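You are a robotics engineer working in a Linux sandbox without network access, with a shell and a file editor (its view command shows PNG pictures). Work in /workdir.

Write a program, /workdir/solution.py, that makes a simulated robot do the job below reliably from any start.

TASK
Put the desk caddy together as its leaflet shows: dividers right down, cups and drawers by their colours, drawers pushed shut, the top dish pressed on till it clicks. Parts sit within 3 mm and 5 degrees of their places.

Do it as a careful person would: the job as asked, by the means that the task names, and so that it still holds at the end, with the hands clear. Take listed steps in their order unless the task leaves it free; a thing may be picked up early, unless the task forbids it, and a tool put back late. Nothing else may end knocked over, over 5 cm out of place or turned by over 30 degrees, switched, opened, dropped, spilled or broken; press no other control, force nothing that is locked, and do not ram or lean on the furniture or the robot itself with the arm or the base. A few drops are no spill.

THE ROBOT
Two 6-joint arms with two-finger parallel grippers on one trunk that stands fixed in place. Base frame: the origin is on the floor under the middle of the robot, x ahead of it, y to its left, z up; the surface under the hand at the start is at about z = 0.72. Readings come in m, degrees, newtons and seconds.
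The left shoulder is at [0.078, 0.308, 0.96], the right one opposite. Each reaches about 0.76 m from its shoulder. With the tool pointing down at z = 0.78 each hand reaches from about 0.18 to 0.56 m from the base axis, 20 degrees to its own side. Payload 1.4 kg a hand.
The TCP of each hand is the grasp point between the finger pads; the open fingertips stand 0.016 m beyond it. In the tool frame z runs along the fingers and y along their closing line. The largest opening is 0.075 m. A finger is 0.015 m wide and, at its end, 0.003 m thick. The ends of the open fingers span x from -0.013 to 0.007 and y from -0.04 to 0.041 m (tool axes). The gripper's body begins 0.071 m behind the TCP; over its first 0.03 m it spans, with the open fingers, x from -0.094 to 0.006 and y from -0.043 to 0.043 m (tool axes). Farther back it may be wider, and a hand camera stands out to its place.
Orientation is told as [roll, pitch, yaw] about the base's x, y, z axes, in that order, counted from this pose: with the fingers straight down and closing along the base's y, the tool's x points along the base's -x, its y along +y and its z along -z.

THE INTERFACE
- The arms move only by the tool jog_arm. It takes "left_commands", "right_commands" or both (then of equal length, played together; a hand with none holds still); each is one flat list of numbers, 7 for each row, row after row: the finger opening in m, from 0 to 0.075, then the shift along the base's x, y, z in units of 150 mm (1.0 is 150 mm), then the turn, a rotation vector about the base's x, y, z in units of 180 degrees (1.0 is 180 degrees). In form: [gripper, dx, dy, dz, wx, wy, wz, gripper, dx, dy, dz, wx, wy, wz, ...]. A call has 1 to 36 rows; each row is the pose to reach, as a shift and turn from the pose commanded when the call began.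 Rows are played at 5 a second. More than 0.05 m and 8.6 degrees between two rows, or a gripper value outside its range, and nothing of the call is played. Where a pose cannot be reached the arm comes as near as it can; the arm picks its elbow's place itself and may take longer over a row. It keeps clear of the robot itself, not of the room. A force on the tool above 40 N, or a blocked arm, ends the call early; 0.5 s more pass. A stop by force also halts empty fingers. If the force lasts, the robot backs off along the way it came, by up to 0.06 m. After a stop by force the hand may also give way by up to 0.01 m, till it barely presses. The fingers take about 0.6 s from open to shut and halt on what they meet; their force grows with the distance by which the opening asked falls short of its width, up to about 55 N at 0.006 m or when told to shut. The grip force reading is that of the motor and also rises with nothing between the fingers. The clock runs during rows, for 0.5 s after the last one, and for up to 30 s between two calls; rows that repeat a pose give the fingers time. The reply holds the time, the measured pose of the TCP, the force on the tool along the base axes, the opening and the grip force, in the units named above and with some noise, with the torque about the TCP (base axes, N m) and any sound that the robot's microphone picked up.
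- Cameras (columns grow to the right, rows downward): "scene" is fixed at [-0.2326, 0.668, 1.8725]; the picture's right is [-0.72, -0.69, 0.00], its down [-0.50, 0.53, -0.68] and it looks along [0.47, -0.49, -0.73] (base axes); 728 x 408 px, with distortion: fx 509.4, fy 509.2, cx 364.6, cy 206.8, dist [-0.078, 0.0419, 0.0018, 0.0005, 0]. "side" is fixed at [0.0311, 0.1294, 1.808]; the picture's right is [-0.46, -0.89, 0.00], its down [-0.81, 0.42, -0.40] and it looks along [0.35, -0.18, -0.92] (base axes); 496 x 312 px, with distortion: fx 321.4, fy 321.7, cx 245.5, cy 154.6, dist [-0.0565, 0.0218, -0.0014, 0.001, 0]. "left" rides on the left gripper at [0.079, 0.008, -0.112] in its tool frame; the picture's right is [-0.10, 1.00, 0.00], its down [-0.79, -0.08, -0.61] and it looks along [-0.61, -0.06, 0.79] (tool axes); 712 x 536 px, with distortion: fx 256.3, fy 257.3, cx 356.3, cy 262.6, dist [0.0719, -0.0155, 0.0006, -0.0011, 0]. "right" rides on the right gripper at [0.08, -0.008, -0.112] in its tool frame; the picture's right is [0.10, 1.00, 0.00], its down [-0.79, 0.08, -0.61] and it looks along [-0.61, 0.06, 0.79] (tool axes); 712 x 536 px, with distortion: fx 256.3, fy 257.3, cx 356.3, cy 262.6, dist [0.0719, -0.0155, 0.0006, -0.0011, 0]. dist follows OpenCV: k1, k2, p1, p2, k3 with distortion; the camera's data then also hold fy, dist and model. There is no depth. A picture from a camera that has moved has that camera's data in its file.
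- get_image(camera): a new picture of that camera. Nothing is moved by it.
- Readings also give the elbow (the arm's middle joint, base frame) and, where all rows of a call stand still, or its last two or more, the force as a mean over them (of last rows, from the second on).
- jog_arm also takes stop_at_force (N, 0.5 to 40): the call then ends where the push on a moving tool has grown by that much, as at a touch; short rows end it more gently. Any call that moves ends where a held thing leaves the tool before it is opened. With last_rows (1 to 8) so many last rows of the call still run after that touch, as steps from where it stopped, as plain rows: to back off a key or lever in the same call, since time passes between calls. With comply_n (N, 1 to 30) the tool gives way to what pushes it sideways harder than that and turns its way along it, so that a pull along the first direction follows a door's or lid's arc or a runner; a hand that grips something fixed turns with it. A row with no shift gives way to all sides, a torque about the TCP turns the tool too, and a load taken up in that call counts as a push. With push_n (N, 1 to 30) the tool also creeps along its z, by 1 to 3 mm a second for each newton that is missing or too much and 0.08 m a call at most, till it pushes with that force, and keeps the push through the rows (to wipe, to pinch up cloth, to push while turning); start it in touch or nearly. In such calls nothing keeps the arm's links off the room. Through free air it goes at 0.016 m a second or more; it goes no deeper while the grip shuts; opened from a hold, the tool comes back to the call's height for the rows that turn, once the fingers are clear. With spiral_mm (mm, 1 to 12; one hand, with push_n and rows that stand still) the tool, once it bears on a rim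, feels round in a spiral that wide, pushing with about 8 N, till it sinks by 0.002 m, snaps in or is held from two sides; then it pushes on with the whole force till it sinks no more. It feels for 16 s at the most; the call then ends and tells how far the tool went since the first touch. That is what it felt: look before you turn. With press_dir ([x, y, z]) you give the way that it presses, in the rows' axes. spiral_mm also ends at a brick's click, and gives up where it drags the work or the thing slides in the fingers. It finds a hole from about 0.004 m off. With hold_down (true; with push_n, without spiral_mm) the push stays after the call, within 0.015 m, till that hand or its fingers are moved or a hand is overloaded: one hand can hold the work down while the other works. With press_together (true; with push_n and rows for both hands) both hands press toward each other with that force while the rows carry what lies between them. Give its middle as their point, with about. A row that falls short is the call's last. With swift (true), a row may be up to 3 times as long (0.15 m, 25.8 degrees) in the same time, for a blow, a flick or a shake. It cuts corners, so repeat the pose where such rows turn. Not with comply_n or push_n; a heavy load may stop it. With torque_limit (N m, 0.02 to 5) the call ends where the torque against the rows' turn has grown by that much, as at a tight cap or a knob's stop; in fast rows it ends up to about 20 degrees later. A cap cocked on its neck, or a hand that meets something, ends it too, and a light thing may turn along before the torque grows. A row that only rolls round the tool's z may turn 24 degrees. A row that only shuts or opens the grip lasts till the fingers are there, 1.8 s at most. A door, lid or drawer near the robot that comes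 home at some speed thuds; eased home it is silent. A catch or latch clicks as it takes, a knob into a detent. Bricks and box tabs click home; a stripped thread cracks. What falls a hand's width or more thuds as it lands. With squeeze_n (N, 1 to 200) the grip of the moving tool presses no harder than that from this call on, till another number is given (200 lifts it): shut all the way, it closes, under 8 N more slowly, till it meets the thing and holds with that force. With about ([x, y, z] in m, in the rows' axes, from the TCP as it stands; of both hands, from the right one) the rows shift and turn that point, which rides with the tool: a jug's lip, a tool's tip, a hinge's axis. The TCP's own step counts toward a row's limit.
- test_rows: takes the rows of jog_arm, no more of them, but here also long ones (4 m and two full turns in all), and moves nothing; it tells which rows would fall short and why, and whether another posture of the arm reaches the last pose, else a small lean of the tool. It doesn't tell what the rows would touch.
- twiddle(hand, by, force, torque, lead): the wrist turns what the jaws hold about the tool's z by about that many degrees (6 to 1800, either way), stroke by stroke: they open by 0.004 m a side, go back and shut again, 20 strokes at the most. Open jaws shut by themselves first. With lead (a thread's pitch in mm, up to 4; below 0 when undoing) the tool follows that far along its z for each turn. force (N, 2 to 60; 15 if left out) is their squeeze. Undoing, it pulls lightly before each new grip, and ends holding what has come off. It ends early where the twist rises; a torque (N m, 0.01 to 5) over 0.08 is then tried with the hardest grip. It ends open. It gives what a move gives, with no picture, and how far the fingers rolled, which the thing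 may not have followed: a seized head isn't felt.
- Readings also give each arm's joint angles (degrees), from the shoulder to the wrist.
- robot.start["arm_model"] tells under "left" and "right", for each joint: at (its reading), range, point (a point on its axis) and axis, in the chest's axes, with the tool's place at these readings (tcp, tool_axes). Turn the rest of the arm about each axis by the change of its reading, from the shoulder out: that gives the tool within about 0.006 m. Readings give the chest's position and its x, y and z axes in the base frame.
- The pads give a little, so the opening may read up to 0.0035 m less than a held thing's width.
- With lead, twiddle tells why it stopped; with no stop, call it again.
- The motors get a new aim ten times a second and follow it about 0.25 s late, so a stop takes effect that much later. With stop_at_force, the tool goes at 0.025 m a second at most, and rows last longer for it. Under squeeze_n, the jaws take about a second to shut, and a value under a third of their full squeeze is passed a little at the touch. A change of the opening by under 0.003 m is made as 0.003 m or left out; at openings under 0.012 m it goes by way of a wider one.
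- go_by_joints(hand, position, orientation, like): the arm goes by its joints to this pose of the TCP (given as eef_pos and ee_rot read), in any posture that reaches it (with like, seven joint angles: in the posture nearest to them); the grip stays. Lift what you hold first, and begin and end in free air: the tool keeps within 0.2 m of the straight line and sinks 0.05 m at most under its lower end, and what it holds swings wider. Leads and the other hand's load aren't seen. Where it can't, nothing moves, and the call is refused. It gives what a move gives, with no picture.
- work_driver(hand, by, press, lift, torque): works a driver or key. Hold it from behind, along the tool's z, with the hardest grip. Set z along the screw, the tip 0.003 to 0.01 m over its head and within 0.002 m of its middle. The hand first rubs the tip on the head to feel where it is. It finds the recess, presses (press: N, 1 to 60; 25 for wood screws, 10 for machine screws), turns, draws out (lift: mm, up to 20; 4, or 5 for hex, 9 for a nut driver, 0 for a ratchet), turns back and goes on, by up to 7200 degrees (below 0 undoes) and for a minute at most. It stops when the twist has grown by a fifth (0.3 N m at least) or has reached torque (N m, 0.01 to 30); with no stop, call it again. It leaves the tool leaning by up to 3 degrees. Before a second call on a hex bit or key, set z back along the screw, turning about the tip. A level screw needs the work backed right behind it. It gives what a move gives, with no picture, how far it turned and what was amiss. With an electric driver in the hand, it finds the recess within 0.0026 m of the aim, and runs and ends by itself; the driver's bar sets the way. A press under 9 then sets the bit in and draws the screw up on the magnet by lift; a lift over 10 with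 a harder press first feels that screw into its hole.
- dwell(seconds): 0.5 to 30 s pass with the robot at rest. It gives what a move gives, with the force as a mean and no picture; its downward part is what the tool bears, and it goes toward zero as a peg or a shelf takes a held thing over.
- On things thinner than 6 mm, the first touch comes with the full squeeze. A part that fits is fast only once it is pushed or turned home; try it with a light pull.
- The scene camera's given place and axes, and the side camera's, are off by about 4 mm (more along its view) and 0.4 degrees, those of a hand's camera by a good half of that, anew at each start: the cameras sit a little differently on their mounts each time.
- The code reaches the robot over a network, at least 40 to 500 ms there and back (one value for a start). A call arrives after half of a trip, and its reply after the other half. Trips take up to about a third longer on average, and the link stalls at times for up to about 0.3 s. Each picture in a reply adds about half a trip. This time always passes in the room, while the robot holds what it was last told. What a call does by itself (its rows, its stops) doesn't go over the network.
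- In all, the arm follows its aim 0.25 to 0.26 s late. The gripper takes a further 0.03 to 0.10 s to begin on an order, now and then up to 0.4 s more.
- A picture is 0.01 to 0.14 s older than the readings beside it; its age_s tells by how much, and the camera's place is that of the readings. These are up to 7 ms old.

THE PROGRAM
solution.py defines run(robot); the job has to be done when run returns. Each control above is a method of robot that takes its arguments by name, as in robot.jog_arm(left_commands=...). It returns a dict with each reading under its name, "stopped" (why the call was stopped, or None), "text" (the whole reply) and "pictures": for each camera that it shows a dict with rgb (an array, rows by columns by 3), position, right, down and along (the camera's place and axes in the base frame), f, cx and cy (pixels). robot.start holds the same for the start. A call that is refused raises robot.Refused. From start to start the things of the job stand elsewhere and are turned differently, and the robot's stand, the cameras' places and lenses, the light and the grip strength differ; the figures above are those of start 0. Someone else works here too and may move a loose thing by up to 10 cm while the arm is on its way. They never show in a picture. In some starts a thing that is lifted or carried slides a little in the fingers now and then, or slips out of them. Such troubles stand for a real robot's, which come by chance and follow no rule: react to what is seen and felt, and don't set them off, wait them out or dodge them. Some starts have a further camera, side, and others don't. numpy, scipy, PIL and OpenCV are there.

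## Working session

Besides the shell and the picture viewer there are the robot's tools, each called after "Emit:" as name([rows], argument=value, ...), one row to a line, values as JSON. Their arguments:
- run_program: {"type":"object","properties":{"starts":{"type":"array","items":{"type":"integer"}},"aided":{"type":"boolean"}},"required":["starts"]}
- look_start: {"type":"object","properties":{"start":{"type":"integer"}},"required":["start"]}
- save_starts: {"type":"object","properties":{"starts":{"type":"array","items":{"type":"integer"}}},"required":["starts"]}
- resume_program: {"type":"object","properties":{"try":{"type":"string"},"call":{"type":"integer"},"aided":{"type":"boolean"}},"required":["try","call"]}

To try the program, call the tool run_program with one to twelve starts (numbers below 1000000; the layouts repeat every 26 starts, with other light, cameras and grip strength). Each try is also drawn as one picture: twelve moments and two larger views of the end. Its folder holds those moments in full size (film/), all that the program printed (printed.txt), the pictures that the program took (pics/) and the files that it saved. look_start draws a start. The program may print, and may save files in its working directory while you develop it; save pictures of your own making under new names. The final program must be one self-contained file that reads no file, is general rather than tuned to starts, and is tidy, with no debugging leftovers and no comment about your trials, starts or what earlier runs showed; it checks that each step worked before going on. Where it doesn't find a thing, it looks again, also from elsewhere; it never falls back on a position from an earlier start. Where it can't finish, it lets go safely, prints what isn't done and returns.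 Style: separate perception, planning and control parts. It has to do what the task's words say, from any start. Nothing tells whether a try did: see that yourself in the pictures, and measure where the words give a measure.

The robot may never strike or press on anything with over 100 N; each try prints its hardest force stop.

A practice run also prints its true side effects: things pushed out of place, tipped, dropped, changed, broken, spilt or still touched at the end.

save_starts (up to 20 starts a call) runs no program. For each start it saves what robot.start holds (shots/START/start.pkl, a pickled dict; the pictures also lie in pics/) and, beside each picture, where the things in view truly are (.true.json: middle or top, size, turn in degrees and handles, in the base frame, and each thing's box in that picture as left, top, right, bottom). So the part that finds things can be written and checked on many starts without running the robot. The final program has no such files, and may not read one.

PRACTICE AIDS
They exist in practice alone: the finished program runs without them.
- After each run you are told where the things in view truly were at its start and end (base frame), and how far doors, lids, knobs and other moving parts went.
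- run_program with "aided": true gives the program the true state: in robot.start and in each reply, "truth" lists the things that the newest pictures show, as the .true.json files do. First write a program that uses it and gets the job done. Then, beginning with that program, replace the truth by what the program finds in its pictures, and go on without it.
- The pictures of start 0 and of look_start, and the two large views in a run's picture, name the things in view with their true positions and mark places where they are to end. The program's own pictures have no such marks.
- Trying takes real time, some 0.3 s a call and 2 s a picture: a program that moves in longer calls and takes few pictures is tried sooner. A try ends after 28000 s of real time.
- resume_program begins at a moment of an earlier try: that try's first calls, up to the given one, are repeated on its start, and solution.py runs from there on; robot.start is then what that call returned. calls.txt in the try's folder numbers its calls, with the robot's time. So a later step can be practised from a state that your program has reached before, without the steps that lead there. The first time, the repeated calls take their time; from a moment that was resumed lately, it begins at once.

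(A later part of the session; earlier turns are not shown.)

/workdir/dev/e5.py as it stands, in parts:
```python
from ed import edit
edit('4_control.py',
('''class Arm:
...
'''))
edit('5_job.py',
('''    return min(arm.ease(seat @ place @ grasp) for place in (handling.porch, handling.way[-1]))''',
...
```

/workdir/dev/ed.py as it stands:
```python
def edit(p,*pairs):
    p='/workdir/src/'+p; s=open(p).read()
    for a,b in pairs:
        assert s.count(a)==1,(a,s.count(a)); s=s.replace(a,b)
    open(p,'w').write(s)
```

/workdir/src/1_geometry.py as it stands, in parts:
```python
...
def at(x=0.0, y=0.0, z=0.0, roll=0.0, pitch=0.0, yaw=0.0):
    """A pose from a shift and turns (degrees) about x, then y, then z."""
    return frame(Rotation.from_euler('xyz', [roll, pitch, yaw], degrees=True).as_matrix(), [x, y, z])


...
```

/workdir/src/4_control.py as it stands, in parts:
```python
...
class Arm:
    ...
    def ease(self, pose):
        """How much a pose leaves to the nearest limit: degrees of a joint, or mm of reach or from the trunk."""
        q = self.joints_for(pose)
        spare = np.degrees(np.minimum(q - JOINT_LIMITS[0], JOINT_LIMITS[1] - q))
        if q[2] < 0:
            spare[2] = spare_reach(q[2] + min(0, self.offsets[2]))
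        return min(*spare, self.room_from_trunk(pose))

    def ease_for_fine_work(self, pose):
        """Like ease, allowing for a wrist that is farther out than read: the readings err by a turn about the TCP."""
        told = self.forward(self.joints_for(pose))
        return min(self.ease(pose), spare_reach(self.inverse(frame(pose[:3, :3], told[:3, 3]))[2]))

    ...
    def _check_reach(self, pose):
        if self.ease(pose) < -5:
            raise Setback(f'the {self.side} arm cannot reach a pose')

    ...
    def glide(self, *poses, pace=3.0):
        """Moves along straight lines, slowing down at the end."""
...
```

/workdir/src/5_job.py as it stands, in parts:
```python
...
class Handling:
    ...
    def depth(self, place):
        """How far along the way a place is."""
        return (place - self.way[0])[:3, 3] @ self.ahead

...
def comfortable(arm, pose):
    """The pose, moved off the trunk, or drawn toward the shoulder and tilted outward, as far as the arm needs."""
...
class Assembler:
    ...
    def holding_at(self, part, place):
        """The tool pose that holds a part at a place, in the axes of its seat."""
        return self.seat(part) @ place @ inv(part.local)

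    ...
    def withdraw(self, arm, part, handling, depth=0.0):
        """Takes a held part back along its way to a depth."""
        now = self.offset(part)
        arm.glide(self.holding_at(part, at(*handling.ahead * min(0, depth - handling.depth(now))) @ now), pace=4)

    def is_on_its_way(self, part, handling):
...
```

```bash
cd /workdir; cat src/1_geometry.py src/2_product.py; cat dev/build.py dev/hooks.py
```

```text
"""Assembles the desk caddy: dividers, cups, drawers and top dish, in the leaflet's order.

Lengths are millimetres. A pose is a 4 x 4 matrix. The file has five parts:
geometry, the product, perception, arm control, and the planning of the job.
"""
import itertools
from collections import Counter
from contextlib import suppress
from dataclasses import dataclass
from functools import cache

import cv2
import numpy as np
from numpy.linalg import inv, norm
from scipy.linalg import block_diag
from scipy.optimize import least_squares, minimize
from scipy.spatial import ConvexHull
from scipy.spatial.transform import Rotation

# ======================================================================== geometry

DESK = 720.0
FINGERS_DOWN = np.diag([-1.0, 1.0, -1.0, 1.0])
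RANDOM = np.random.default_rng(0)


def frame(rotation, position):
    pose = np.eye(4)
    pose[:3, :3], pose[:3, 3] = rotation, position
    return pose


def at(x=0.0, y=0.0, z=0.0, roll=0.0, pitch=0.0, yaw=0.0):
    """A pose from a shift and turns (degrees) about x, then y, then z."""
    return frame(Rotation.from_euler('xyz', [roll, pitch, yaw], degrees=True).as_matrix(), [x, y, z])


def twist(vector):
    return frame(Rotation.from_rotvec(vector[3:]).as_matrix(), vector[:3])


def untwist(pose):
    return np.r_[pose[:3, 3], Rotation.from_matrix(pose[:3, :3]).as_rotvec()]


def apply(pose, points):
    return np.asarray(points, float) @ pose[:3, :3].T + pose[:3, 3]


def unit(vectors):
    return vectors / (norm(vectors, axis=-1, keepdims=True) + 1e-12)


def yaw_of(pose):
    return np.degrees(np.arctan2(pose[1, 0], pose[0, 0]))


def apart(a, b):
    """The distance and the angle (degrees) between two poses."""
    step = untwist(inv(a) @ b)
    return norm(step[:3]), np.degrees(norm(step[3:]))


def line(a, b, step=5.0, turn=2.0):
    """Poses along the straight way from a to b, without a."""
    distance, angle = apart(a, b)
    count = int(max(1, np.ceil(distance / step), np.ceil(angle / turn)))
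    whole = untwist(inv(a) @ b)
    return [a @ twist(whole * (i + 1) / count) for i in range(count)]


def tool_pose(x, y, z, heading=0.0, tilt=0.0):
    """Fingers down at a point, tilted toward a heading."""
    return at(x, y, z, pitch=-tilt, yaw=heading) @ FINGERS_DOWN


def prism(outline, axis, low, high):
    """The corners of a convex outline drawn out along an axis."""
    flat = np.array(outline, float)
    return np.vstack([np.insert(flat, axis, low, axis=1), np.insert(flat, axis, high, axis=1)])


def box(x0, x1, y0, y1, z0, z1):
    return prism([(x0, y0), (x1, y0), (x1, y1), (x0, y1)], 2, z0, z1)


class Shape:
    """A union of convex solids, with points sampled along its creases."""
    SPACING = 1.5

    def __init__(self, solids, creases=True):
        planes = [np.unique(ConvexHull(s).equations.round(6), axis=0) for s in solids]
        most = max(map(len, planes))
        self.planes = np.array([np.vstack([p] + [p[:1]] * (most - len(p))) for p in planes], np.float32)
        self.corners = np.vstack(solids)
        self.low, self.high = self.corners.min(0), self.corners.max(0)
        self.middle = (self.low + self.high) / 2
        if creases:
            self._sample_creases(solids)

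    def _sample_creases(self, prisms):
        points, ways, ranks = [], [], []
        for corners in prisms:
            n = len(corners) // 2
            for i in range(n):
                j = (i + 1) % n
                for a, b in (corners[[i, j]], corners[[i + n, j + n]], corners[[i, i + n]]):
                    count = int(norm(b - a) / self.SPACING)
                    points += [a + (b - a) * (k + 0.5) / count for k in range(count)]
                    ways += [unit(b - a)] * count
                    ranks += [k - count // 2 for k in range(count)]
        points, ways = np.array(points), np.array(ways)
        u = unit(np.cross(ways, [0.31, 0.52, 0.79]))
        v = np.cross(ways, u)
        filled = np.mean([self.contains(points + 0.1 * (np.cos(a) * u + np.sin(a) * v))
                          for a in np.linspace(0.05, 0.05 + 2 * np.pi, 24, endpoint=False)], axis=0)
        keep = np.zeros(len(points), bool)
        keep[np.unique(np.c_[points, ways ** 2].round(1), axis=0, return_index=True)[1]] = True
        keep &= filled < 0.43
        self.points, self.ways, self.ranks = points[keep], ways[keep], np.array(ranks)[keep]

    def probes(self, count):
        """Random points that should show the thing's colour, and as many that should not."""
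        points = self.points[RANDOM.integers(len(self.points), size=count)] - self.middle
        half = (self.high - self.low) / 2
        inner = points * RANDOM.uniform(0.2, 0.8, (count, 1)) ** 0.33
        return self.middle + np.array([inner, points * (1 + (5 + 0.06 * half.max()) / half)])

    def contains(self, points):
        heights = np.tensordot(points, self.planes[..., :3], (1, 2)) + self.planes[..., 3]
        return (heights <= 0).all(2).any(1)

    def cast(self, origin, rays):
        """How far each ray goes before it meets the shape, and the normal there."""
        depth, normal = np.full(len(rays), np.inf), np.zeros((len(rays), 3))
        a, b = (self.low - origin) / (rays + 1e-12), (self.high - origin) / (rays + 1e-12)
        near = np.flatnonzero(np.minimum(a, b).max(1) <= np.maximum(a, b).min(1))
        if len(near):
            slope = np.tensordot(rays[near].astype(np.float32), self.planes[..., :3], (1, 2)) + np.float32(1e-9)
            reach = -(self.planes[..., :3] @ origin + self.planes[..., 3]).astype(np.float32) / slope
            entries = np.where(slope < 0, reach, -np.inf)
            entry, leave = entries.max(2), np.where(slope > 0, reach, np.inf).min(2)
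            entry[(entry > leave) | (entry < 0)] = np.inf
            rows, solid = np.arange(len(near)), entry.argmin(1)
            depth[near] = entry[rows, solid]
            normal[near] = self.planes[solid, entries[rows, solid].argmax(1), :3]
        return depth, normal


class Thing:
    """A rigid thing. Its pose is kept relative to what carries it: a tray, the body or a hand."""

    def __init__(self, name, shape, colour, parent=None, local=None):
        self.name, self.shape, self.colour = name, shape, np.array(colour, float)
        self.parent, self.local = parent, np.eye(4) if local is None else local

    @property
    def pose(self):
        return self.local if self.parent is None else self.parent.pose @ self.local

    def put(self, pose, parent):
        self.parent, self.local = parent, pose if parent is None else inv(parent.pose) @ pose

    def moves_with(self, other):
        return other is self or other is self.parent or (
            isinstance(self.parent, Thing) and self.parent.moves_with(other))


# ======================================================================== the product
# Each thing has its origin in the middle of its underside, x to the right and y to the rear.

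DESK_COLOUR = (1.0, 1.0, 1.0)
COLOURS = {'cream': (2.8, 2.7, 2.36), 'teal': (0.65, 1.0, 1.0), 'steel': (1.45, 1.6, 1.68),
           'grey': (1.68, 1.82, 1.88), 'blue': (0.6, 1.0, 1.6), 'pink': (1.55, 0.98, 1.08),
           'red': (1.55, 0.57, 0.51), 'yellow': (2.3, 1.8, 0.6), 'green': (0.81, 1.52, 0.96),
           'black': (0.92, 0.92, 0.9)}
FLOOR = 4.0
TOWER_X, BAY_X = -90.0, 28.5


def body_solids():
    solids = [box(-120, 120, -60, 60, 0, 4), box(-120, -117, -60, 60, 4, 100), box(-63, -60, -60, 60, 4, 100),
              box(-117, -63, 57, 60, 4, 100), box(-117, -63, -60, -57, 94, 100),
              box(-60, 117, -60, -57, 4, 42), box(-60, 117, 57, 60, 4, 78),
              prism([(-60, 4), (60, 4), (60, 78), (-60, 42)], 0, 117, 120)]
    solids += [box(-117, -63, -60, 57, z, z + 3) for z in (31, 61, 91)]
    for (y, height), x, side in itertools.product(((-19, 44), (19, 60)), (-60, 113), (-1, 1)):
        solids.append(box(x, x + 4, y + 1.9 * side, y + 5 * side, 4, height))
    return solids


class BodyShape(Shape):
    """The body is known by its tower and walls against the desk, whatever stands in its bay."""
    BRIGHT = [(-115, -65, -50, 55, 80, 98)] * 2 + [(-58, 115, -60, -57, 5, 38)] * 2 + [
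        (-58, 115, 57, 60, 68, 76), (117, 120, -55, 40, 30, 42)]
    DARK = [(-120, 120, -76, -67, 0, 0)] * 2 + [(-140, -128, -60, 0, 0, 0), (128, 140, -60, 0, 0, 0),
                                                (-145, -130, -40, 60, 95, 100), (130, 145, -40, 30, 45, 60)]

    def probes(self, count):
        limits = np.array([self.BRIGHT, self.DARK])[:, np.arange(count) % 6]
        return RANDOM.uniform(limits[..., ::2], limits[..., 1::2])


def long_divider_solids(height, slot_floor):
    solids = [box(-88, 88, -1.5, 1.5, 0, slot_floor),
              prism([(-27.5, slot_floor), (27.5, slot_floor), (27.5, height - 2), (25.5, height),
                     (-25.5, height), (-27.5, height - 2)], 1, -1.5, 1.5)]
    for s in (-1, 1):
        solids.append(prism([(88 * s, slot_floor), (31.5 * s, slot_floor), (31.5 * s, height - 2),
                             (33.5 * s, height), (88 * s, height)], 1, -1.5, 1.5))
    return solids


def cross_divider_solids():
    ys, feet = (-56.5, -21, -17, 17, 21, 56.5), (0, 27, 0, 36, 0)
    tops = [59 + y * 34 / 113 for y in ys]
    return [prism([(ys[i], z), (ys[i + 1], z), (ys[i + 1], tops[i + 1]), (ys[i], tops[i])], 0, -1.5, 1.5)
            for i, z in enumerate(feet)]


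def ring(width, depth, inset, corner):
    """The outline of a rectangle whose corners are cut off."""
    a, b, c = width / 2 - inset, depth / 2 - inset, max(corner - 0.6 * inset, 0.3)
    return [(c - a, -b), (a - c, -b), (a, c - b), (a, b - c), (a - c, b), (c - a, b), (-a, b - c), (-a, c - b)]


def tub_solids(width, depth, height, wall, corner, floor, draft):
    """An open box with rounded corners, whose sides draw in by a draft toward the bottom."""
    def level(z, inset):
        return np.insert(ring(width, depth, inset + draft * (1 - z / height), corner + 0.6 * draft * (1 - z / height)),
                         2, z, axis=1)
    walls = [np.vstack([np.vstack([level(z, 0)[[i - 1, i]], level(z, wall)[[i, i - 1]]]) for z in (floor, height)])
             for i in range(8)]
    return [np.vstack([level(0, 0), level(floor, 0)])] + walls


def drawer_solids():
    face = [0, 1, 5, 4]
    nose = np.vstack([box(-26.5, 26.5, 51, 51, 0, 25.7)[face], box(-25.2, 25.2, 57, 57, 1.3, 24.4)[face]])
    return [box(-26.5, 26.5, -59, 51, 0, 3), box(-26.5, -23.5, -59, 51, 3, 25.7), box(23.5, 26.5, -59, 51, 3, 25.7),
            box(-23.5, 23.5, -59, -56, 3, 25.7), box(-9, 9, -71, -59, 8, 18), nose]


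def holder_solids():
    solids = []
    for side in (-1, 1):
        solids += [box(-15, 15, y + 2 * side, y + 6.7 * side, 4, 18) for y in (80, 130)]
        solids += [box(x + 2 * side, x + 6.7 * side, -27, 3, 4, 18) for x in (-35, 35)]
    return solids


def finger_corners(side):
    """A finger and a small margin, in tool axes, with its pad at y = 0."""
    sections = ((17.5, -5, 5), (0, -20, 9), (-20, -40, 16), (-40, -63, 25), (-62, -88, 30))
    return np.array([(x, y * side, z) for z, far, thick in sections for x in (far, 9) for y in (-1, thick)], float)


class Kit:
    """The caddy's parts, where they are packed, and where the leaflet puts them."""

    def __init__(self):
        tray = tub_solids(200, 330, 10.7, 2.5, 7, FLOOR, 0)
        self.body = Thing('body', BodyShape(body_solids()), COLOURS['cream'])
        self.dividers_tray = Thing('dividers tray', Shape(tray + holder_solids()), COLOURS['teal'])
        self.drawers_tray = Thing('drawers tray', Shape(tray), COLOURS['teal'])
        cross = Shape(cross_divider_solids())
        drawer = Shape(drawer_solids())
        tall_cup, low_cup = (Shape(tub_solids(54, 34, height, 2, 2.6, 2, 1.7)) for height in (98, 74))
        right, left = self.dividers_tray, self.drawers_tray
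        leaflet = (
            ('low long divider', Shape(long_divider_solids(54, 26)), 'steel', right, (0, 80), (BAY_X, -19, FLOOR)),
            ('tall long divider', Shape(long_divider_solids(70, 34)), 'steel', right, (0, 130), (BAY_X, 19, FLOOR)),
            ('left cross divider', cross, 'steel', right, (-35, -12), (BAY_X - 29.5, 0, FLOOR)),
            ('right cross divider', cross, 'steel', right, (35, -12), (BAY_X + 29.5, 0, FLOOR)),
            ('blue cup', tall_cup, 'blue', right, (-45, -122), (BAY_X, 38.7, FLOOR)),
            ('pink cup', low_cup, 'pink', right, (45, -122), (BAY_X, -38.7, FLOOR)),
            ('red drawer', drawer, 'red', left, (-43, -69.5), (TOWER_X, 0, 4)),
            ('yellow drawer', drawer, 'yellow', left, (43, -69.5), (TOWER_X, 0, 34)),
            ('green drawer', drawer, 'green', left, (-43, 85.5), (TOWER_X, 0, 64)),
            ('top dish', Shape(tub_solids(53, 113, 22, 2, 2.3, 2, 2)), 'grey', left, (43, 82), (TOWER_X, 0, 94)))
        self.parts = [Thing(name, shape, COLOURS[colour], tray, at(*packed, FLOOR))
                      for name, shape, colour, tray, packed, _ in leaflet]
        self.seats = {row[0]: at(*row[-1]) for row in leaflet}

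import glob,sys
s=''.join(open(f).read() for f in sorted(glob.glob('/workdir/src/[1-9]_*.py')))
if 'final' in sys.argv: s=''.join(l for l in s.splitlines(True) if not l.rstrip().endswith('#dev'))
else: s+=open('/workdir/dev/hooks.py').read()
compile(s,'solution.py','exec'); open('/workdir/solution.py','w').write(s); print(len(s.splitlines()),'lines')


# ---------------------------------------------------------------- development hooks
import pickle, time, traceback, copy
np.set_printoptions(precision=1, suppress=True, linewidth=220)
DEV = dict(truth={}, calls=0, t=0, log=open('dev.txt', 'w'), looks=[], moves=[], job=None)
TN = {'caddy body': 'body', 'caddy dividers tray': 'dividers tray', 'caddy drawers tray': 'drawers tray', 'blue pen cup': 'blue cup', 'pink clip cup': 'pink cup', 'red caddy drawer': 'red drawer', 'yellow caddy drawer': 'yellow drawer', 'green caddy drawer': 'green drawer', 'caddy top dish': 'top dish'}
class DevRobot:
    def __init__(s, r): s.r = r; s.start = r.start; s.Refused = r.Refused
    def __getattr__(s, n):
        def call(**k):
            DEV['calls'] += 1; rep = getattr(s.r, n)(**k); DEV['t'] = rep.get('t', DEV['t'])
            if rep.get('truth'):
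                got = {}
                for t in rep['truth']: got.setdefault(TN.get(t['name'], t['name']), []).append(t)
                DEV['truth'].update(got)
            if n == 'get_image': rep['pictures'][k['camera']]['call'] = DEV['calls']; DEV['pic_' + k['camera']] = {a: b for a, b in rep['pictures'][k['camera']].items() if a != 'rgb'}
            return rep
        return call
def dev_say(*a):
    print(f"[{DEV['calls']} {DEV['t']:.0f}s]", *[f'{v:.1f}' if isinstance(v, float) else v for v in a], file=DEV['log'], flush=True)
def dev_pose(M): return np.r_[M[:3, 3], Rotation.from_matrix(M[:3, :3]).as_euler('xyz', degrees=True)]
def dev_reply(arm, r, rows):
    DEV['moves'].append(dict(call=DEV['calls'], side=arm.side, rows=np.array(rows), q=arm.joints, t=r['t'], f=r[arm.side + '_ft_force'], opening=arm.opening, offsets=arm.offsets))
    ex = [l for l in r['text'].split('\n') if l.strip() and not l.startswith(('left_', 'right_', 'chest', 't:', 'left joints', 'right joints', 'truth'))]
    if ex or r['stopped']: dev_say('   REPLY', r['stopped'], [e[:200] for e in ex if e != r['stopped']], r[arm.side + '_ft_force'], arm.opening, dev_pose(arm.pose)[:3])
def dev_settle(arm, pose, probe, k):
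    DEV['log'].write(f"{'' if k else '    settle'} {norm(apply(arm.pose, probe) - apply(pose, probe), axis=1).max():.1f}")
def dev_truth(job, part):
    b = DEV['truth'].get('body'); ts = DEV['truth'].get('sloped cross divider' if 'cross' in part.name else part.name)
    if not b or not ts: return ''
    B = at(*np.array(b[0]['centre'][:2]) * 1e3, DESK, yaw=b[0]['yaw']); S = inv(B @ job.kit.seats[part.name])
    d, t = min(((apply(S, np.array(t['centre']) * 1e3) - part.shape.middle, t) for t in ts), key=lambda p: norm(p[0]))
    return f"true {d} yaw {t['yaw'] - b[0]['yaw']:.0f} tilt {t.get('tilt')}"
def dev_state():
    job = DEV['job']; k = job.kit; things = [k.body, k.dividers_tray, k.drawers_tray] + k.parts
    return dict(things={t.name: (getattr(t.parent, 'name', None) or getattr(t.parent, 'side', None), t.local) for t in things},
                arms={s: {f: copy.copy(getattr(a, f)) for f in ('joints', 'offsets', 'mount', 'told_mount', 'local', 'opening', 'aim', 'asked_opening')} for s, a in job.arms.items()}, known=[t.name for t in job.scene.known])
def dev_name(n): return getattr(n, 'name', None) or n.side
def dev_before(views, stages, doubts):
    DEV['before'] = dict(state=dev_state(), stages=[([t.name for t in g], [v.owner.side for v in vs]) for g, vs in stages], doubts={dev_name(n): d for n, d in doubts.items()})
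def dev_fit(kind, views, fit, part=None):
    job = DEV['job']; DEV['looks'].append(dict(kind=kind, call=DEV['calls'], pics={v.owner.side: DEV['pic_' + v.owner.side] for v in views}, after=dev_state(), before=DEV.pop('before', None), truth=dict(DEV['truth']), support={t.name: s for t, s in fit.support.items()}))
    msg = ' '.join(f'{t.name[:7]}={s:.2f}/{fit.amount[t]:.0f}' for t, s in fit.support.items() if kind == 'sight' and t.parent is None or kind != 'sight' and (t is part or t.parent is None))
    if part is not None:
        was = DEV['looks'][-1]['before']['state']['things']; mv = dev_pose(inv(was[part.name][1]) @ part.local); mb = dev_pose(inv(was['body'][1]) @ job.body.local)[[0, 1, 5]]; msg += f" moved {mv}" * int(abs(mv).max() > .8) + f" body {mb}" * int(abs(mb).max() > .8)
        if part.parent and part.parent not in job.trays.values(): msg += f' | {dev_pose(inv(job.seat(part)) @ part.pose)} {dev_truth(job, part)}'
    dev_say(' ', kind, msg)
def run(robot):
    t0 = time.process_time()
    try:
        DEV['job'] = job = Assembler(DevRobot(robot)); job.assemble()
    except Exception:
        dev_say('CRASH', traceback.format_exc()); print('CRASH', traceback.format_exc()[-600:])
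    dev_say('END cpu', time.process_time() - t0); pickle.dump(DEV['looks'], open('looks.pkl', 'wb')); pickle.dump(DEV['moves'], open('moves.pkl', 'wb'))
```

```bash
cd /workdir; cat src/3_perception.py
```

```text
# ======================================================================== perception
# Things are found by their colour and then measured by fitting their model's edges to the pictures.

FOUND = 0.45
MOSTLY_HUE = np.eye(3) - 0.87 / 3


def doubt(shift, turn, pivot=np.eye(4)):
    """The covariance of a pose, from standard deviations (mm, degrees) along and about the axes of a pivot."""
    spread = np.r_[np.broadcast_to(shift, 3), np.radians(np.broadcast_to(turn, 3))] + 1e-5
    axes = pivot[:3, :3]
    root = np.block([[axes, np.cross(pivot[:3, 3], axes.T).T], [np.zeros((3, 3)), axes]]) * spread
    return root @ root.T


def flat_doubt(shift, turn):
    """The doubt about a thing that stands on something level."""
    return doubt((shift, shift, 0), (0, 0, turn))


def camera_pose(picture):
    axes = np.array([picture['right'], picture['down'], picture['along']], float).T
    return frame(Rotation.from_matrix(axes).as_matrix(), np.array(picture['position']) * 1000)


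class View:
    """A picture, the camera that took it, and the things that may stand in it."""

    def __init__(self, picture, owner, things):
        self.owner, self.things = owner, things
        self.image = cv2.GaussianBlur(picture['rgb'].astype(np.float32), (0, 0), 0.7)
        self.size = np.array(self.image.shape[1::-1])
        self.focal = np.array([picture['f'], picture.get('fy', picture['f'])])
        self.centre = np.array([picture['cx'], picture['cy']]) - 0.5
        self.distortion = picture.get('dist', np.zeros(5))

    def project(self, points):
        local = apply(inv(self.owner.camera), points)
        x, y = np.moveaxis(local[..., :2] / np.maximum(local[..., 2:], 1.0), -1, 0).clip(-2, 2)
        k1, k2, p1, p2, k3 = self.distortion
        r2 = np.minimum(x * x + y * y, 4)
        gain = 1 + r2 * (k1 + r2 * (k2 + r2 * k3))
        bent = np.stack([x * gain + 2 * p1 * x * y + p2 * (r2 + 2 * x * x),
                         y * gain + 2 * p2 * x * y + p1 * (r2 + 2 * y * y)], -1)
        return np.where(local[..., 2:] > 15, self.centre + self.focal * bent, -1e4)

    def inside(self, pixels, margin=0):
        return ((pixels >= margin) & (pixels <= self.size - 1 - margin)).all(-1)

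    def trace(self, rays):
        """For each ray from the camera: the depth, the thing met (-1 the desk, -2 unknown) and its normal."""
        origin = self.owner.camera[:3, 3]
        depth = (DESK - 0.5 - origin[2]) / np.minimum(rays[:, 2], -1e-6)
        ahead = origin[0] + depth * rays[:, 0]
        met, normals = np.where((ahead > 250) & (ahead < 740), -1, -2), np.tile([0.0, 0, 1], (len(rays), 1))
        for k, thing in enumerate(self.things):
            pose = thing.pose
            reach, normal = thing.shape.cast(apply(inv(pose), origin), rays @ pose[:3, :3])
            nearer = reach < depth
            depth[nearer], met[nearer], normals[nearer] = reach[nearer], k, normal[nearer] @ pose[:3, :3].T
        return depth, met, normals

    def likeness(self, colour):
        """How well each pixel fits a colour, taking the grey desk and gripper as the reference."""
        grid = np.mgrid[-1.1:1.1:40j, -0.9:0.9:30j].reshape(2, -1).T
        rays = unit(np.c_[grid, np.ones(len(grid))]) @ self.owner.camera[:3, :3].T
        met = self.trace(rays)[1]
        pixels = self.project(self.owner.camera[:3, 3] + 100 * rays)
        grey = np.array([t.name == 'hand' for t in self.things] + [False, True])[met] & self.inside(pixels)
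        reference = np.median(self.image[tuple(pixels[grey].astype(int).T[::-1])], axis=0)
        error = np.log((cv2.GaussianBlur(self.image, (0, 0), 1.0) + 2) / (reference + 2) / colour)
        hue = np.log(colour) - np.log(colour).mean()
        bright = error.mean(2)
        along = error @ unit(hue)
        aside = error @ np.cross(unit(hue), unit(np.ones(3)))
        return np.exp(-0.5 * ((bright / 0.55) ** 2 + (along / (0.05 + 0.4 * norm(hue))) ** 2
                              + (aside / (0.05 + 0.15 * norm(hue))) ** 2))


class Outline:
    """The edges of some things that a view should show, and the contrast expected across each."""

    def __init__(self, view, things, gap=3.0):
        self.view, self.things = view, things
        origin = view.owner.camera[:3, 3]
        points = np.vstack([apply(t.pose, t.shape.points) for t in things])
        ways = np.vstack([t.shape.ways @ t.pose[:3, :3].T for t in things])
        ranks = np.concatenate([t.shape.ranks for t in things])
        whose = np.repeat(np.arange(len(things)), [len(t.shape.ranks) for t in things])
        pixels = view.project(points)
        along = view.project(points + ways) - pixels
        stride = 2 ** np.ceil(np.log2(np.maximum(gap / (Shape.SPACING * norm(along, axis=1) + 0.05), 1)))
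        keep = np.flatnonzero(view.inside(pixels, 5) & (ranks % stride == 0))
        keep = keep[view.trace(unit(points[keep] - origin))[0] > norm(points[keep] - origin, axis=1) - 0.4]
        points, ways, pixels, whose = points[keep], ways[keep], pixels[keep], whose[keep]
        across = unit(along[keep])[:, ::-1] * [-1, 1]
        slopes = np.stack([((view.project(points + 0.1 * e) - pixels) * across).sum(1) * 10 for e in np.eye(3)], 1)
        aside = unit(np.cross(ways, points - origin))
        aside *= 0.6 / ((slopes * aside).sum(1, keepdims=True) + 1e-9)
        contrast, worth = self._expect(np.array([view.things.index(t) for t in things])[whose], unit(points - origin),
                                       view.trace(unit(points - aside - origin)),
                                       view.trace(unit(points + aside - origin)))
        keep = worth > 0
        self.points, self.pixels, self.across, self.whose = points[keep], pixels[keep], across[keep], whose[keep]
        self.slopes, self.contrast, self.worth = slopes[keep], contrast[keep], worth[keep]

    def __len__(self):
        return len(self.points)

    def _expect(self, own, rays, before, after):
        """The step in log colour across each edge (zero where its sign is unknown) and how much the edge counts."""
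        things = self.view.things
        colours = np.log([t.colour for t in things] + [DESK_COLOUR] * 2)
        hands = np.array([t.name == 'hand' for t in things] + [False] * 2)
        (depth_a, met_a, normal_a), (depth_b, met_b, normal_b) = before, after
        jump = np.abs(depth_b - depth_a) > 5
        front = np.where(jump, np.sign(depth_a - depth_b), 0)
        shading = 0.25 * (normal_b - normal_a)[:, 2] + 0.15 * front * np.where(front > 0, normal_b.T, normal_a.T)[2]
        walled = np.array([t.name == 'body' for t in things] + [False] * 2)
        for sign, (depth, met, normal) in ((1, before), (-1, after)):
            low = self.view.owner.camera[2, 3] + depth * rays[:, 2] < DESK + FLOOR + 1
            shading += 0.5 * sign * (jump & walled[met] & low & (normal[:, 2] > 0.9))
        contrast = colours[met_b] - colours[met_a] + shading[:, None]
        strong = norm(contrast, axis=1)
        grazing = ((met_a == own) & ((normal_a * rays).sum(1) > -0.2)
                   | (met_b == own) & ((normal_b * rays).sum(1) > -0.2))
        unsure = (met_a == -2) | (met_b == -2) | (strong < 0.2) | (grazing & (met_a == met_b))
        worth = np.where(unsure | grazing, 0.35, np.clip(0.4 + 0.6 * strong, 0, 1))
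        rounded = (met_a == met_b) & ~jump & ((normal_a * normal_b).sum(1) > 0.5)
        worth[((met_a != own) & (met_b != own)) | hands[met_a] | hands[met_b] | rounded] = 0
        return np.where(unsure[:, None], 0, contrast), worth

    def jacobian(self, nodes):
        """How far each edge moves across itself, in pixels, as each node is nudged in its own axes."""
        blocks = []
        for node in nodes:
            sign = np.array([[int(t.moves_with(node)) - int(node is self.view.owner)] for t in self.things])
            pose, slopes = node.pose, self.slopes * sign[self.whose]
            blocks += [slopes @ pose[:3, :3], np.cross(self.points - pose[:3, 3], slopes) @ pose[:3, :3]]
        return np.hstack(blocks)

    def find_steps(self, centres, reach, most):
        """The places (pixels across each edge) and strengths of the fitting colour steps in the picture."""
        places = centres[:, None] + np.arange(-reach - 1, reach + 1.01, 0.5)
        pixels = self.pixels[:, None] + places[..., None] * self.across[:, None]
        along = (self.across[:, ::-1] * [1.5, -1.5])[:, None]
        profile = sum(cv2.remap(self.view.image, (pixels + k * along).astype(np.float32), None, cv2.INTER_CUBIC,
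                                borderMode=cv2.BORDER_REPLICATE) for k in (-1, 0, 1)) / 3
        slope = profile[:, 2:] - profile[:, :-2]
        steep = norm(slope, axis=2)
        before, here, after = steep[:, :-2], steep[:, 1:-1], steep[:, 2:]
        places = places[:, 2:-2] + 0.25 * (before - after) / np.minimum(before - 2 * here + after, -1e-6)
        relative = slope[:, 1:-1] / (np.maximum(profile[:, 2:-2], 0) + 12)
        height = norm(relative, axis=2)
        expected = norm(self.contrast, axis=1, keepdims=True)
        agree = (unit(relative @ MOSTLY_HUE) * unit(self.contrast @ MOSTLY_HUE)[:, None]).sum(2)
        agree = np.where(expected > 0, agree.clip(0), 1)
        strength = agree * height ** 2 / (height ** 2 + (0.025 + 0.04 * expected) ** 2)
        strength *= (here >= before) & (here > after) & self.view.inside(pixels[:, 2:-2], 2)
        best = np.argsort(-strength, axis=1)[:, :most]
        return np.take_along_axis(places, best, 1), np.take_along_axis(strength, best, 1)


def attract(places, strengths, offsets, width):
    """For edges lying at these offsets: how sure each is to be on a step, and how far off that step is."""
    gaps = places - offsets[..., None]
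    likeness = strengths * np.exp(-0.5 * (gaps / width) ** 2)
    total = likeness.sum(-1)
    return total / (total + 0.25), (likeness * gaps).sum(-1) / (total + 1e-9), likeness.max(-1)


def best_offsets(worth, centres, basis, places, strengths):
    """Searches the shifts centres + basis @ z, z about normal, for the one that puts most edges on steps."""
    some = np.arange(len(worth))[::max(1, len(worth) // 130)]
    centres_all, basis_all = centres, basis
    centres, basis, places, strengths = centres[some], basis[some], places[some], strengths[some]
    worth = worth[some] / worth[some].sum()

    def merit(z, width):
        return attract(places, strengths, centres + z @ basis.T, width)[2] @ worth - 0.004 * (z * z).sum(1)

    spread = np.sqrt((basis ** 2).sum(1).mean())
    width = np.clip(0.3 * spread, 1.2, 6)
    z = RANDOM.normal(size=(int(np.clip(200 * spread, 100, 2000)), basis.shape[1])) * 1.3
    z[0] = 0
    z = z[np.r_[0, np.argsort(-merit(z, width))[:30]]]
    for width in np.geomspace(width, 0.9, 12):
        sure, gaps, _ = attract(places, strengths, centres + z @ basis.T, width)
        weighted = (sure * worth * 40 / width ** 2)[..., None] * basis
        pull = (weighted * gaps[..., None]).sum(1) - z
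        z += np.linalg.solve(weighted.transpose(0, 2, 1) @ basis + np.eye(basis.shape[1]), pull[..., None])[..., 0]
    return centres_all + basis_all @ z[merit(z, 1.0).argmax()]


def match(outlines, centres, basis=None):
    """Matches outlines to their pictures, within the shifts of a basis if there is one.

    Gives, for each edge, how sure the match is, its offset in pixels and how well it fits."""
    reach = 3 if basis is None else int(np.clip(3 * np.percentile(norm(basis, axis=1), 80) + 3, 4, 45))
    pieces = np.split(centres, np.cumsum([len(o) for o in outlines]))
    places, strengths = map(np.vstack, zip(*(o.find_steps(c, reach, 3 + reach // 6) for o, c in zip(outlines, pieces))))
    if basis is not None:
        centres = best_offsets(np.concatenate([o.worth for o in outlines]), centres, basis, places, strengths)
    sure, gaps, likeness = attract(places, strengths, centres, 1.0)
    return sure, centres + gaps, likeness


@dataclass
class Fit:
    """For each thing, the share of its edges that were found and how many were looked for."""
    support: dict
    amount: dict
    information: np.ndarray

    def saw(self, thing, least=FOUND):
        return self.support.get(thing, 0) >= least

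    def overall(self, things):
        amounts = [self.amount.get(t, 0) for t in things]
        return np.dot(amounts, [self.support.get(t, 0) for t in things]) / (sum(amounts) + 20)


def fit_edges(stages, doubts, rounds=4):
    """Corrects the poses of doubtful things and hands so that the things' edges lie on the pictures' edges.

    A stage is some things and the views they are matched in, within the doubt that earlier stages have left."""
    nodes = list(doubts)
    prior, moved = block_diag(*(inv(doubts[n]) for n in nodes)), np.zeros(6 * len(nodes))
    for round_number in range(rounds):
        searching = round_number < rounds - 2
        normal, pull = prior.copy(), -prior @ moved
        found, amount = Counter(), Counter()
        for things, views in stages:
            outlines = [o for o in (Outline(v, things, 5.0 if searching else 3.0) for v in views) if o.worth.sum() > 5]
            if not outlines:
                continue
            jacobian = np.vstack([o.jacobian(nodes) for o in outlines])
            centres, basis = np.zeros(len(jacobian)), None
            if searching:
                room = np.linalg.cholesky(inv(prior + 0.05 * (normal - prior)))
                u, s, _ = np.linalg.svd(jacobian @ room, full_matrices=False)
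                basis = (u * s)[:, :9]
                if round_number:
                    basis *= min(1.0, 3.0 / np.sqrt((basis ** 2).sum(1).mean() + 1e-9))
                else:
                    centres = jacobian @ np.linalg.solve(normal, pull)
            sure, offsets, likeness = match(outlines, centres, basis)
            for outline, (k, thing) in itertools.product(outlines, enumerate(things)):
                worth = np.concatenate([o.worth * (o.whose == k) * (o is outline) for o in outlines])
                found[thing] += likeness @ worth
                amount[thing] += worth.sum()
                if likeness @ worth > 0.3 * worth.sum() + 0.5:
                    weights = sure * worth / (0.25 + sure @ worth / 120)
                    normal += jacobian.T @ (weights[:, None] * jacobian)
                    pull += jacobian.T @ (weights * offsets)
        step = np.linalg.solve(normal, pull)
        moved += step
        for node, nudge in zip(nodes, step.reshape(-1, 6)):
            node.local = node.local @ twist(nudge)
    return Fit({t: found[t] / (amount[t] + 2) for t in found}, amount, normal)


def colour_guesses(view, group, rest, reach, turn, count):
    """The best places, by colour alone, for a group whose first thing rests like `rest`, within a reach and a turn."""
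    probes = []
    for thing in group:
        pose = rest @ inv(group[0].pose) @ thing.pose
        probes.append((cv2.GaussianBlur(view.likeness(thing.colour), (0, 0), 2.0),
                       apply(pose, thing.shape.probes(30 + 90 // len(group))) - rest[:3, 3]))
    size = (group[0].shape.high - group[0].shape.low).max()
    steps = np.arange(-reach, reach + 1, 3 + size / 60)
    shifts = np.array([(x, y, 0) for x in steps for y in steps]) + rest[:3, 3]
    yaws = np.arange(-turn, turn + 1, np.clip(1200 / size, 4, 10))
    scores = np.zeros((len(yaws), len(shifts)))
    for (i, yaw), (likeness, points) in itertools.product(enumerate(yaws), probes):
        pixels = view.project(shifts[:, None, None] + apply(at(yaw=yaw), points))
        column, row = np.moveaxis(pixels.round().clip(0, view.size - 1).astype(int), -1, 0)
        seen = view.inside(pixels)
        means = (likeness[row, column] * seen).sum(2) / (seen.sum(2) + 0.3 * points.shape[1])
        scores[i] += means[:, 0] - 0.8 * means[:, 1]
    guesses = []
    for _ in range(count):
        i, j = np.unravel_index(scores.argmax(), scores.shape)
        guesses.append(frame(at(yaw=yaws[i])[:3, :3] @ rest[:3, :3], shifts[j]))
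        scores[np.ix_(np.abs(yaws - yaws[i]) < 11, norm(shifts - shifts[j], axis=1) < 8 + size / 20)] = -9
    return guesses


def search(view, group, rests, reach, turn, doubts, count=4):
    """Looks widely for the first thing of a group, and leaves it at the best place if it was found."""
    thing = group[0]
    before = {node: node.local for node in [thing, *doubts]}
    best, best_score = before, FOUND
    thing.put(at(z=-1000), thing.parent)
    for guess in [g for rest in rests for g in colour_guesses(view, group, rest, reach, turn, count)]:
        thing.put(guess, thing.parent)
        upright = np.abs(guess[2, :3])
        score = fit_edges([(group, [view])], {thing: doubt(7 * (1 - upright), 5 * upright), **doubts}, 5).overall(group)
        if score > best_score:
            best, best_score = {node: node.local for node in before}, score
        for node, local in before.items():
            node.local = local
    for node, local in best.items():
        node.local = local
    return best is not before


@dataclass
class Sighting:
    """Where a hand's camera stood relative to a thing, at some joint readings."""
    arm: object
    joints: np.ndarray
    thing: Thing
    camera: np.ndarray
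    whitener: np.ndarray


def calibrate(arms, sightings):
    """Finds each arm's joint zero errors and camera mount, and the places of the sighted things."""
    things = list(dict.fromkeys(s.thing for s in sightings))
    spread = np.r_[np.radians([0.8, 1.3, 1.5, 2.0, 2.0, 2.5]), 1.5, 1.5, 3.0, np.radians([0.25] * 3)]

    def unpack(x):
        errors = x[:12 * len(arms)].reshape(-1, 12) * spread
        places = x[12 * len(arms):].reshape(-1, 3)
        return ({arm: (e[:6], arm.told_mount @ twist(e[6:])) for arm, e in zip(arms, errors)},
                {t: at(px, py, DESK, yaw=yaw) for t, (px, py, yaw) in zip(things, places)})

    def residuals(x):
        models, places = unpack(x)
        out = [x[:12 * len(arms)]]
        for s in sightings:
            offsets, mount = models[s.arm]
            miss = s.whitener @ untwist(mount @ inv(places[s.thing] @ s.camera) @ s.arm.forward(s.joints + offsets))
            out.append(miss / (1 + miss @ miss / 25) ** 0.25)
        return np.concatenate(out)

    start = np.concatenate([np.zeros(12 * len(arms))] + [[*t.pose[:2, 3], yaw_of(t.pose)] for t in things])
    models, places = unpack(least_squares(residuals, start, x_scale='jac', max_nfev=25).x)
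    for arm, (offsets, mount) in models.items():
        arm.offsets, arm.mount, arm.local = offsets, mount, np.eye(4)
    for thing, pose in places.items():
        thing.local = pose


class Scene:
    """What the robot knows of the things on the desk, and its ways to learn more."""

    def __init__(self, kit, arms):
        self.kit, self.arms = kit, arms
        self.known, self.sightings = [], []

    def view(self, arm):
        return View(arm.picture(), arm, self.known + [t for a in self.arms for t in (*a.fingers, a.palm)])

    def group(self, base):
        """A tray with what is still packed on it, or the body."""
        return [base] + [p for p in self.kit.parts if p.parent is base and base is not self.kit.body]

    def discover(self, arm, base, x, y):
        """Searches a picture for the body or a tray in a wide region round (x, y)."""
        group = self.group(base)
        self.known += [t for t in [base] + self.kit.parts if t.moves_with(base) and t not in self.known]
        found = search(self.view(arm), group, [at(x, y, DESK, yaw=-90)], 150, 48, {arm: doubt(5, 2)})
        dev_say('  discover', base.name, found, dev_pose(base.pose))  #dev
        return found

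    def seek(self, arm, part, x, y):
        """Searches a picture for a loose part in a wide region round (x, y)."""
        found = search(self.view(arm), [part], [at(x, y, DESK + FLOOR)], 140, 180, {arm: doubt(2, 0.5)})
        if found:
            part.put(part.pose, None)
        dev_say('  seek', part.name, found, dev_pose(part.pose))  #dev
        return found

    def sight(self, arm, base):
        """Takes a picture of the body or a tray to calibrate the arm by."""
        view, group = self.view(arm), self.group(base)
        fit = [fit_edges([(group, [view])], {arm: doubt(8, turn)}) for turn in (3, 1.5)][-1]
        dev_fit('sight', [view], fit)  #dev
        if fit.overall(group) < FOUND:
            return False
        whitener = np.linalg.cholesky(inv(inv(fit.information) + doubt(0.9, 0.2))).T
        self.sightings.append(Sighting(arm, arm.joints, base, inv(base.pose) @ arm.camera, whitener))
        calibrate(self.arms, self.sightings)
        return True

    def forget(self, base):
        """Ties the sightings so far to the place where a thing stood, as it may have been moved since."""
        former = Thing(base.name, base.shape, base.colour, local=base.pose)
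        for sighting in self.sightings:
            if sighting.thing is base:
                sighting.thing = former

    def look(self, arms, base, part=None, part_doubts=(None,), base_doubt=flat_doubt(3, 1.5)):
        """Measures the hands, the body or a tray, and a part against each other.

        Each further doubt about the part is tried only while the fit is poor."""
        views = [self.view(arm) for arm in arms]
        doubts = {base: base_doubt, **{arm: doubt(2.5, 0.5) for arm in arms}}
        stages = [([t for t in self.group(base) if t is not part], [view]) for view in views]
        stages += [([part], views)] if part else []
        before = {node: node.local for node in [*doubts, part or base]}
        results = []
        for rank, part_doubt in enumerate(part_doubts):
            if not rank: dev_before(views, stages, {**doubts, part or base: part_doubt if part else base_doubt})  #dev
            fit = fit_edges(stages, {**doubts, part: part_doubt} if part else doubts)
            results.append((fit.support.get(part or base, 0) - 0.03 * rank, fit, {n: n.local for n in before}))
            for node, local in before.items():
                node.local = local
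            if fit.saw(part or base, 0.5):
                break
        _, fit, found = max(results, key=lambda result: result[0])
        for node in before if fit.saw(part or base, 0.25) else ():
            node.local = found[node]
        dev_fit('look', views, fit, part)  #dev
        return fit
```

```bash
cd /workdir/dev; cat > e6.py <<'EOF'
from ed import edit
edit('4_control.py',
("""    def ease_for_fine_work(self, pose):""",
"""    def can_reach(self, pose):
        return self.ease(pose) >= -5

    def ease_for_fine_work(self, pose):"""),
("""        if self.ease(pose) < -5:
            raise""","""        if not self.can_reach(pose):
            raise"""))
edit('5_job.py',
("""        arm.glide(self.holding_at(part, at(*handling.ahead * min(0, depth - handling.depth(now))) @ now), pace=4)
""","""        pose = self.holding_at(part, at(*handling.ahead * min(0, depth - handling.depth(now))) @ now)
        arm.glide(pose if arm.can_reach(pose) else comfortable(arm, pose), pace=4)
"""))
EOF
python3 e6.py; python3 build.py; awk 'length>120' /workdir/src/*.py | grep -v '#dev' | head
```

```text
1617 lines
```

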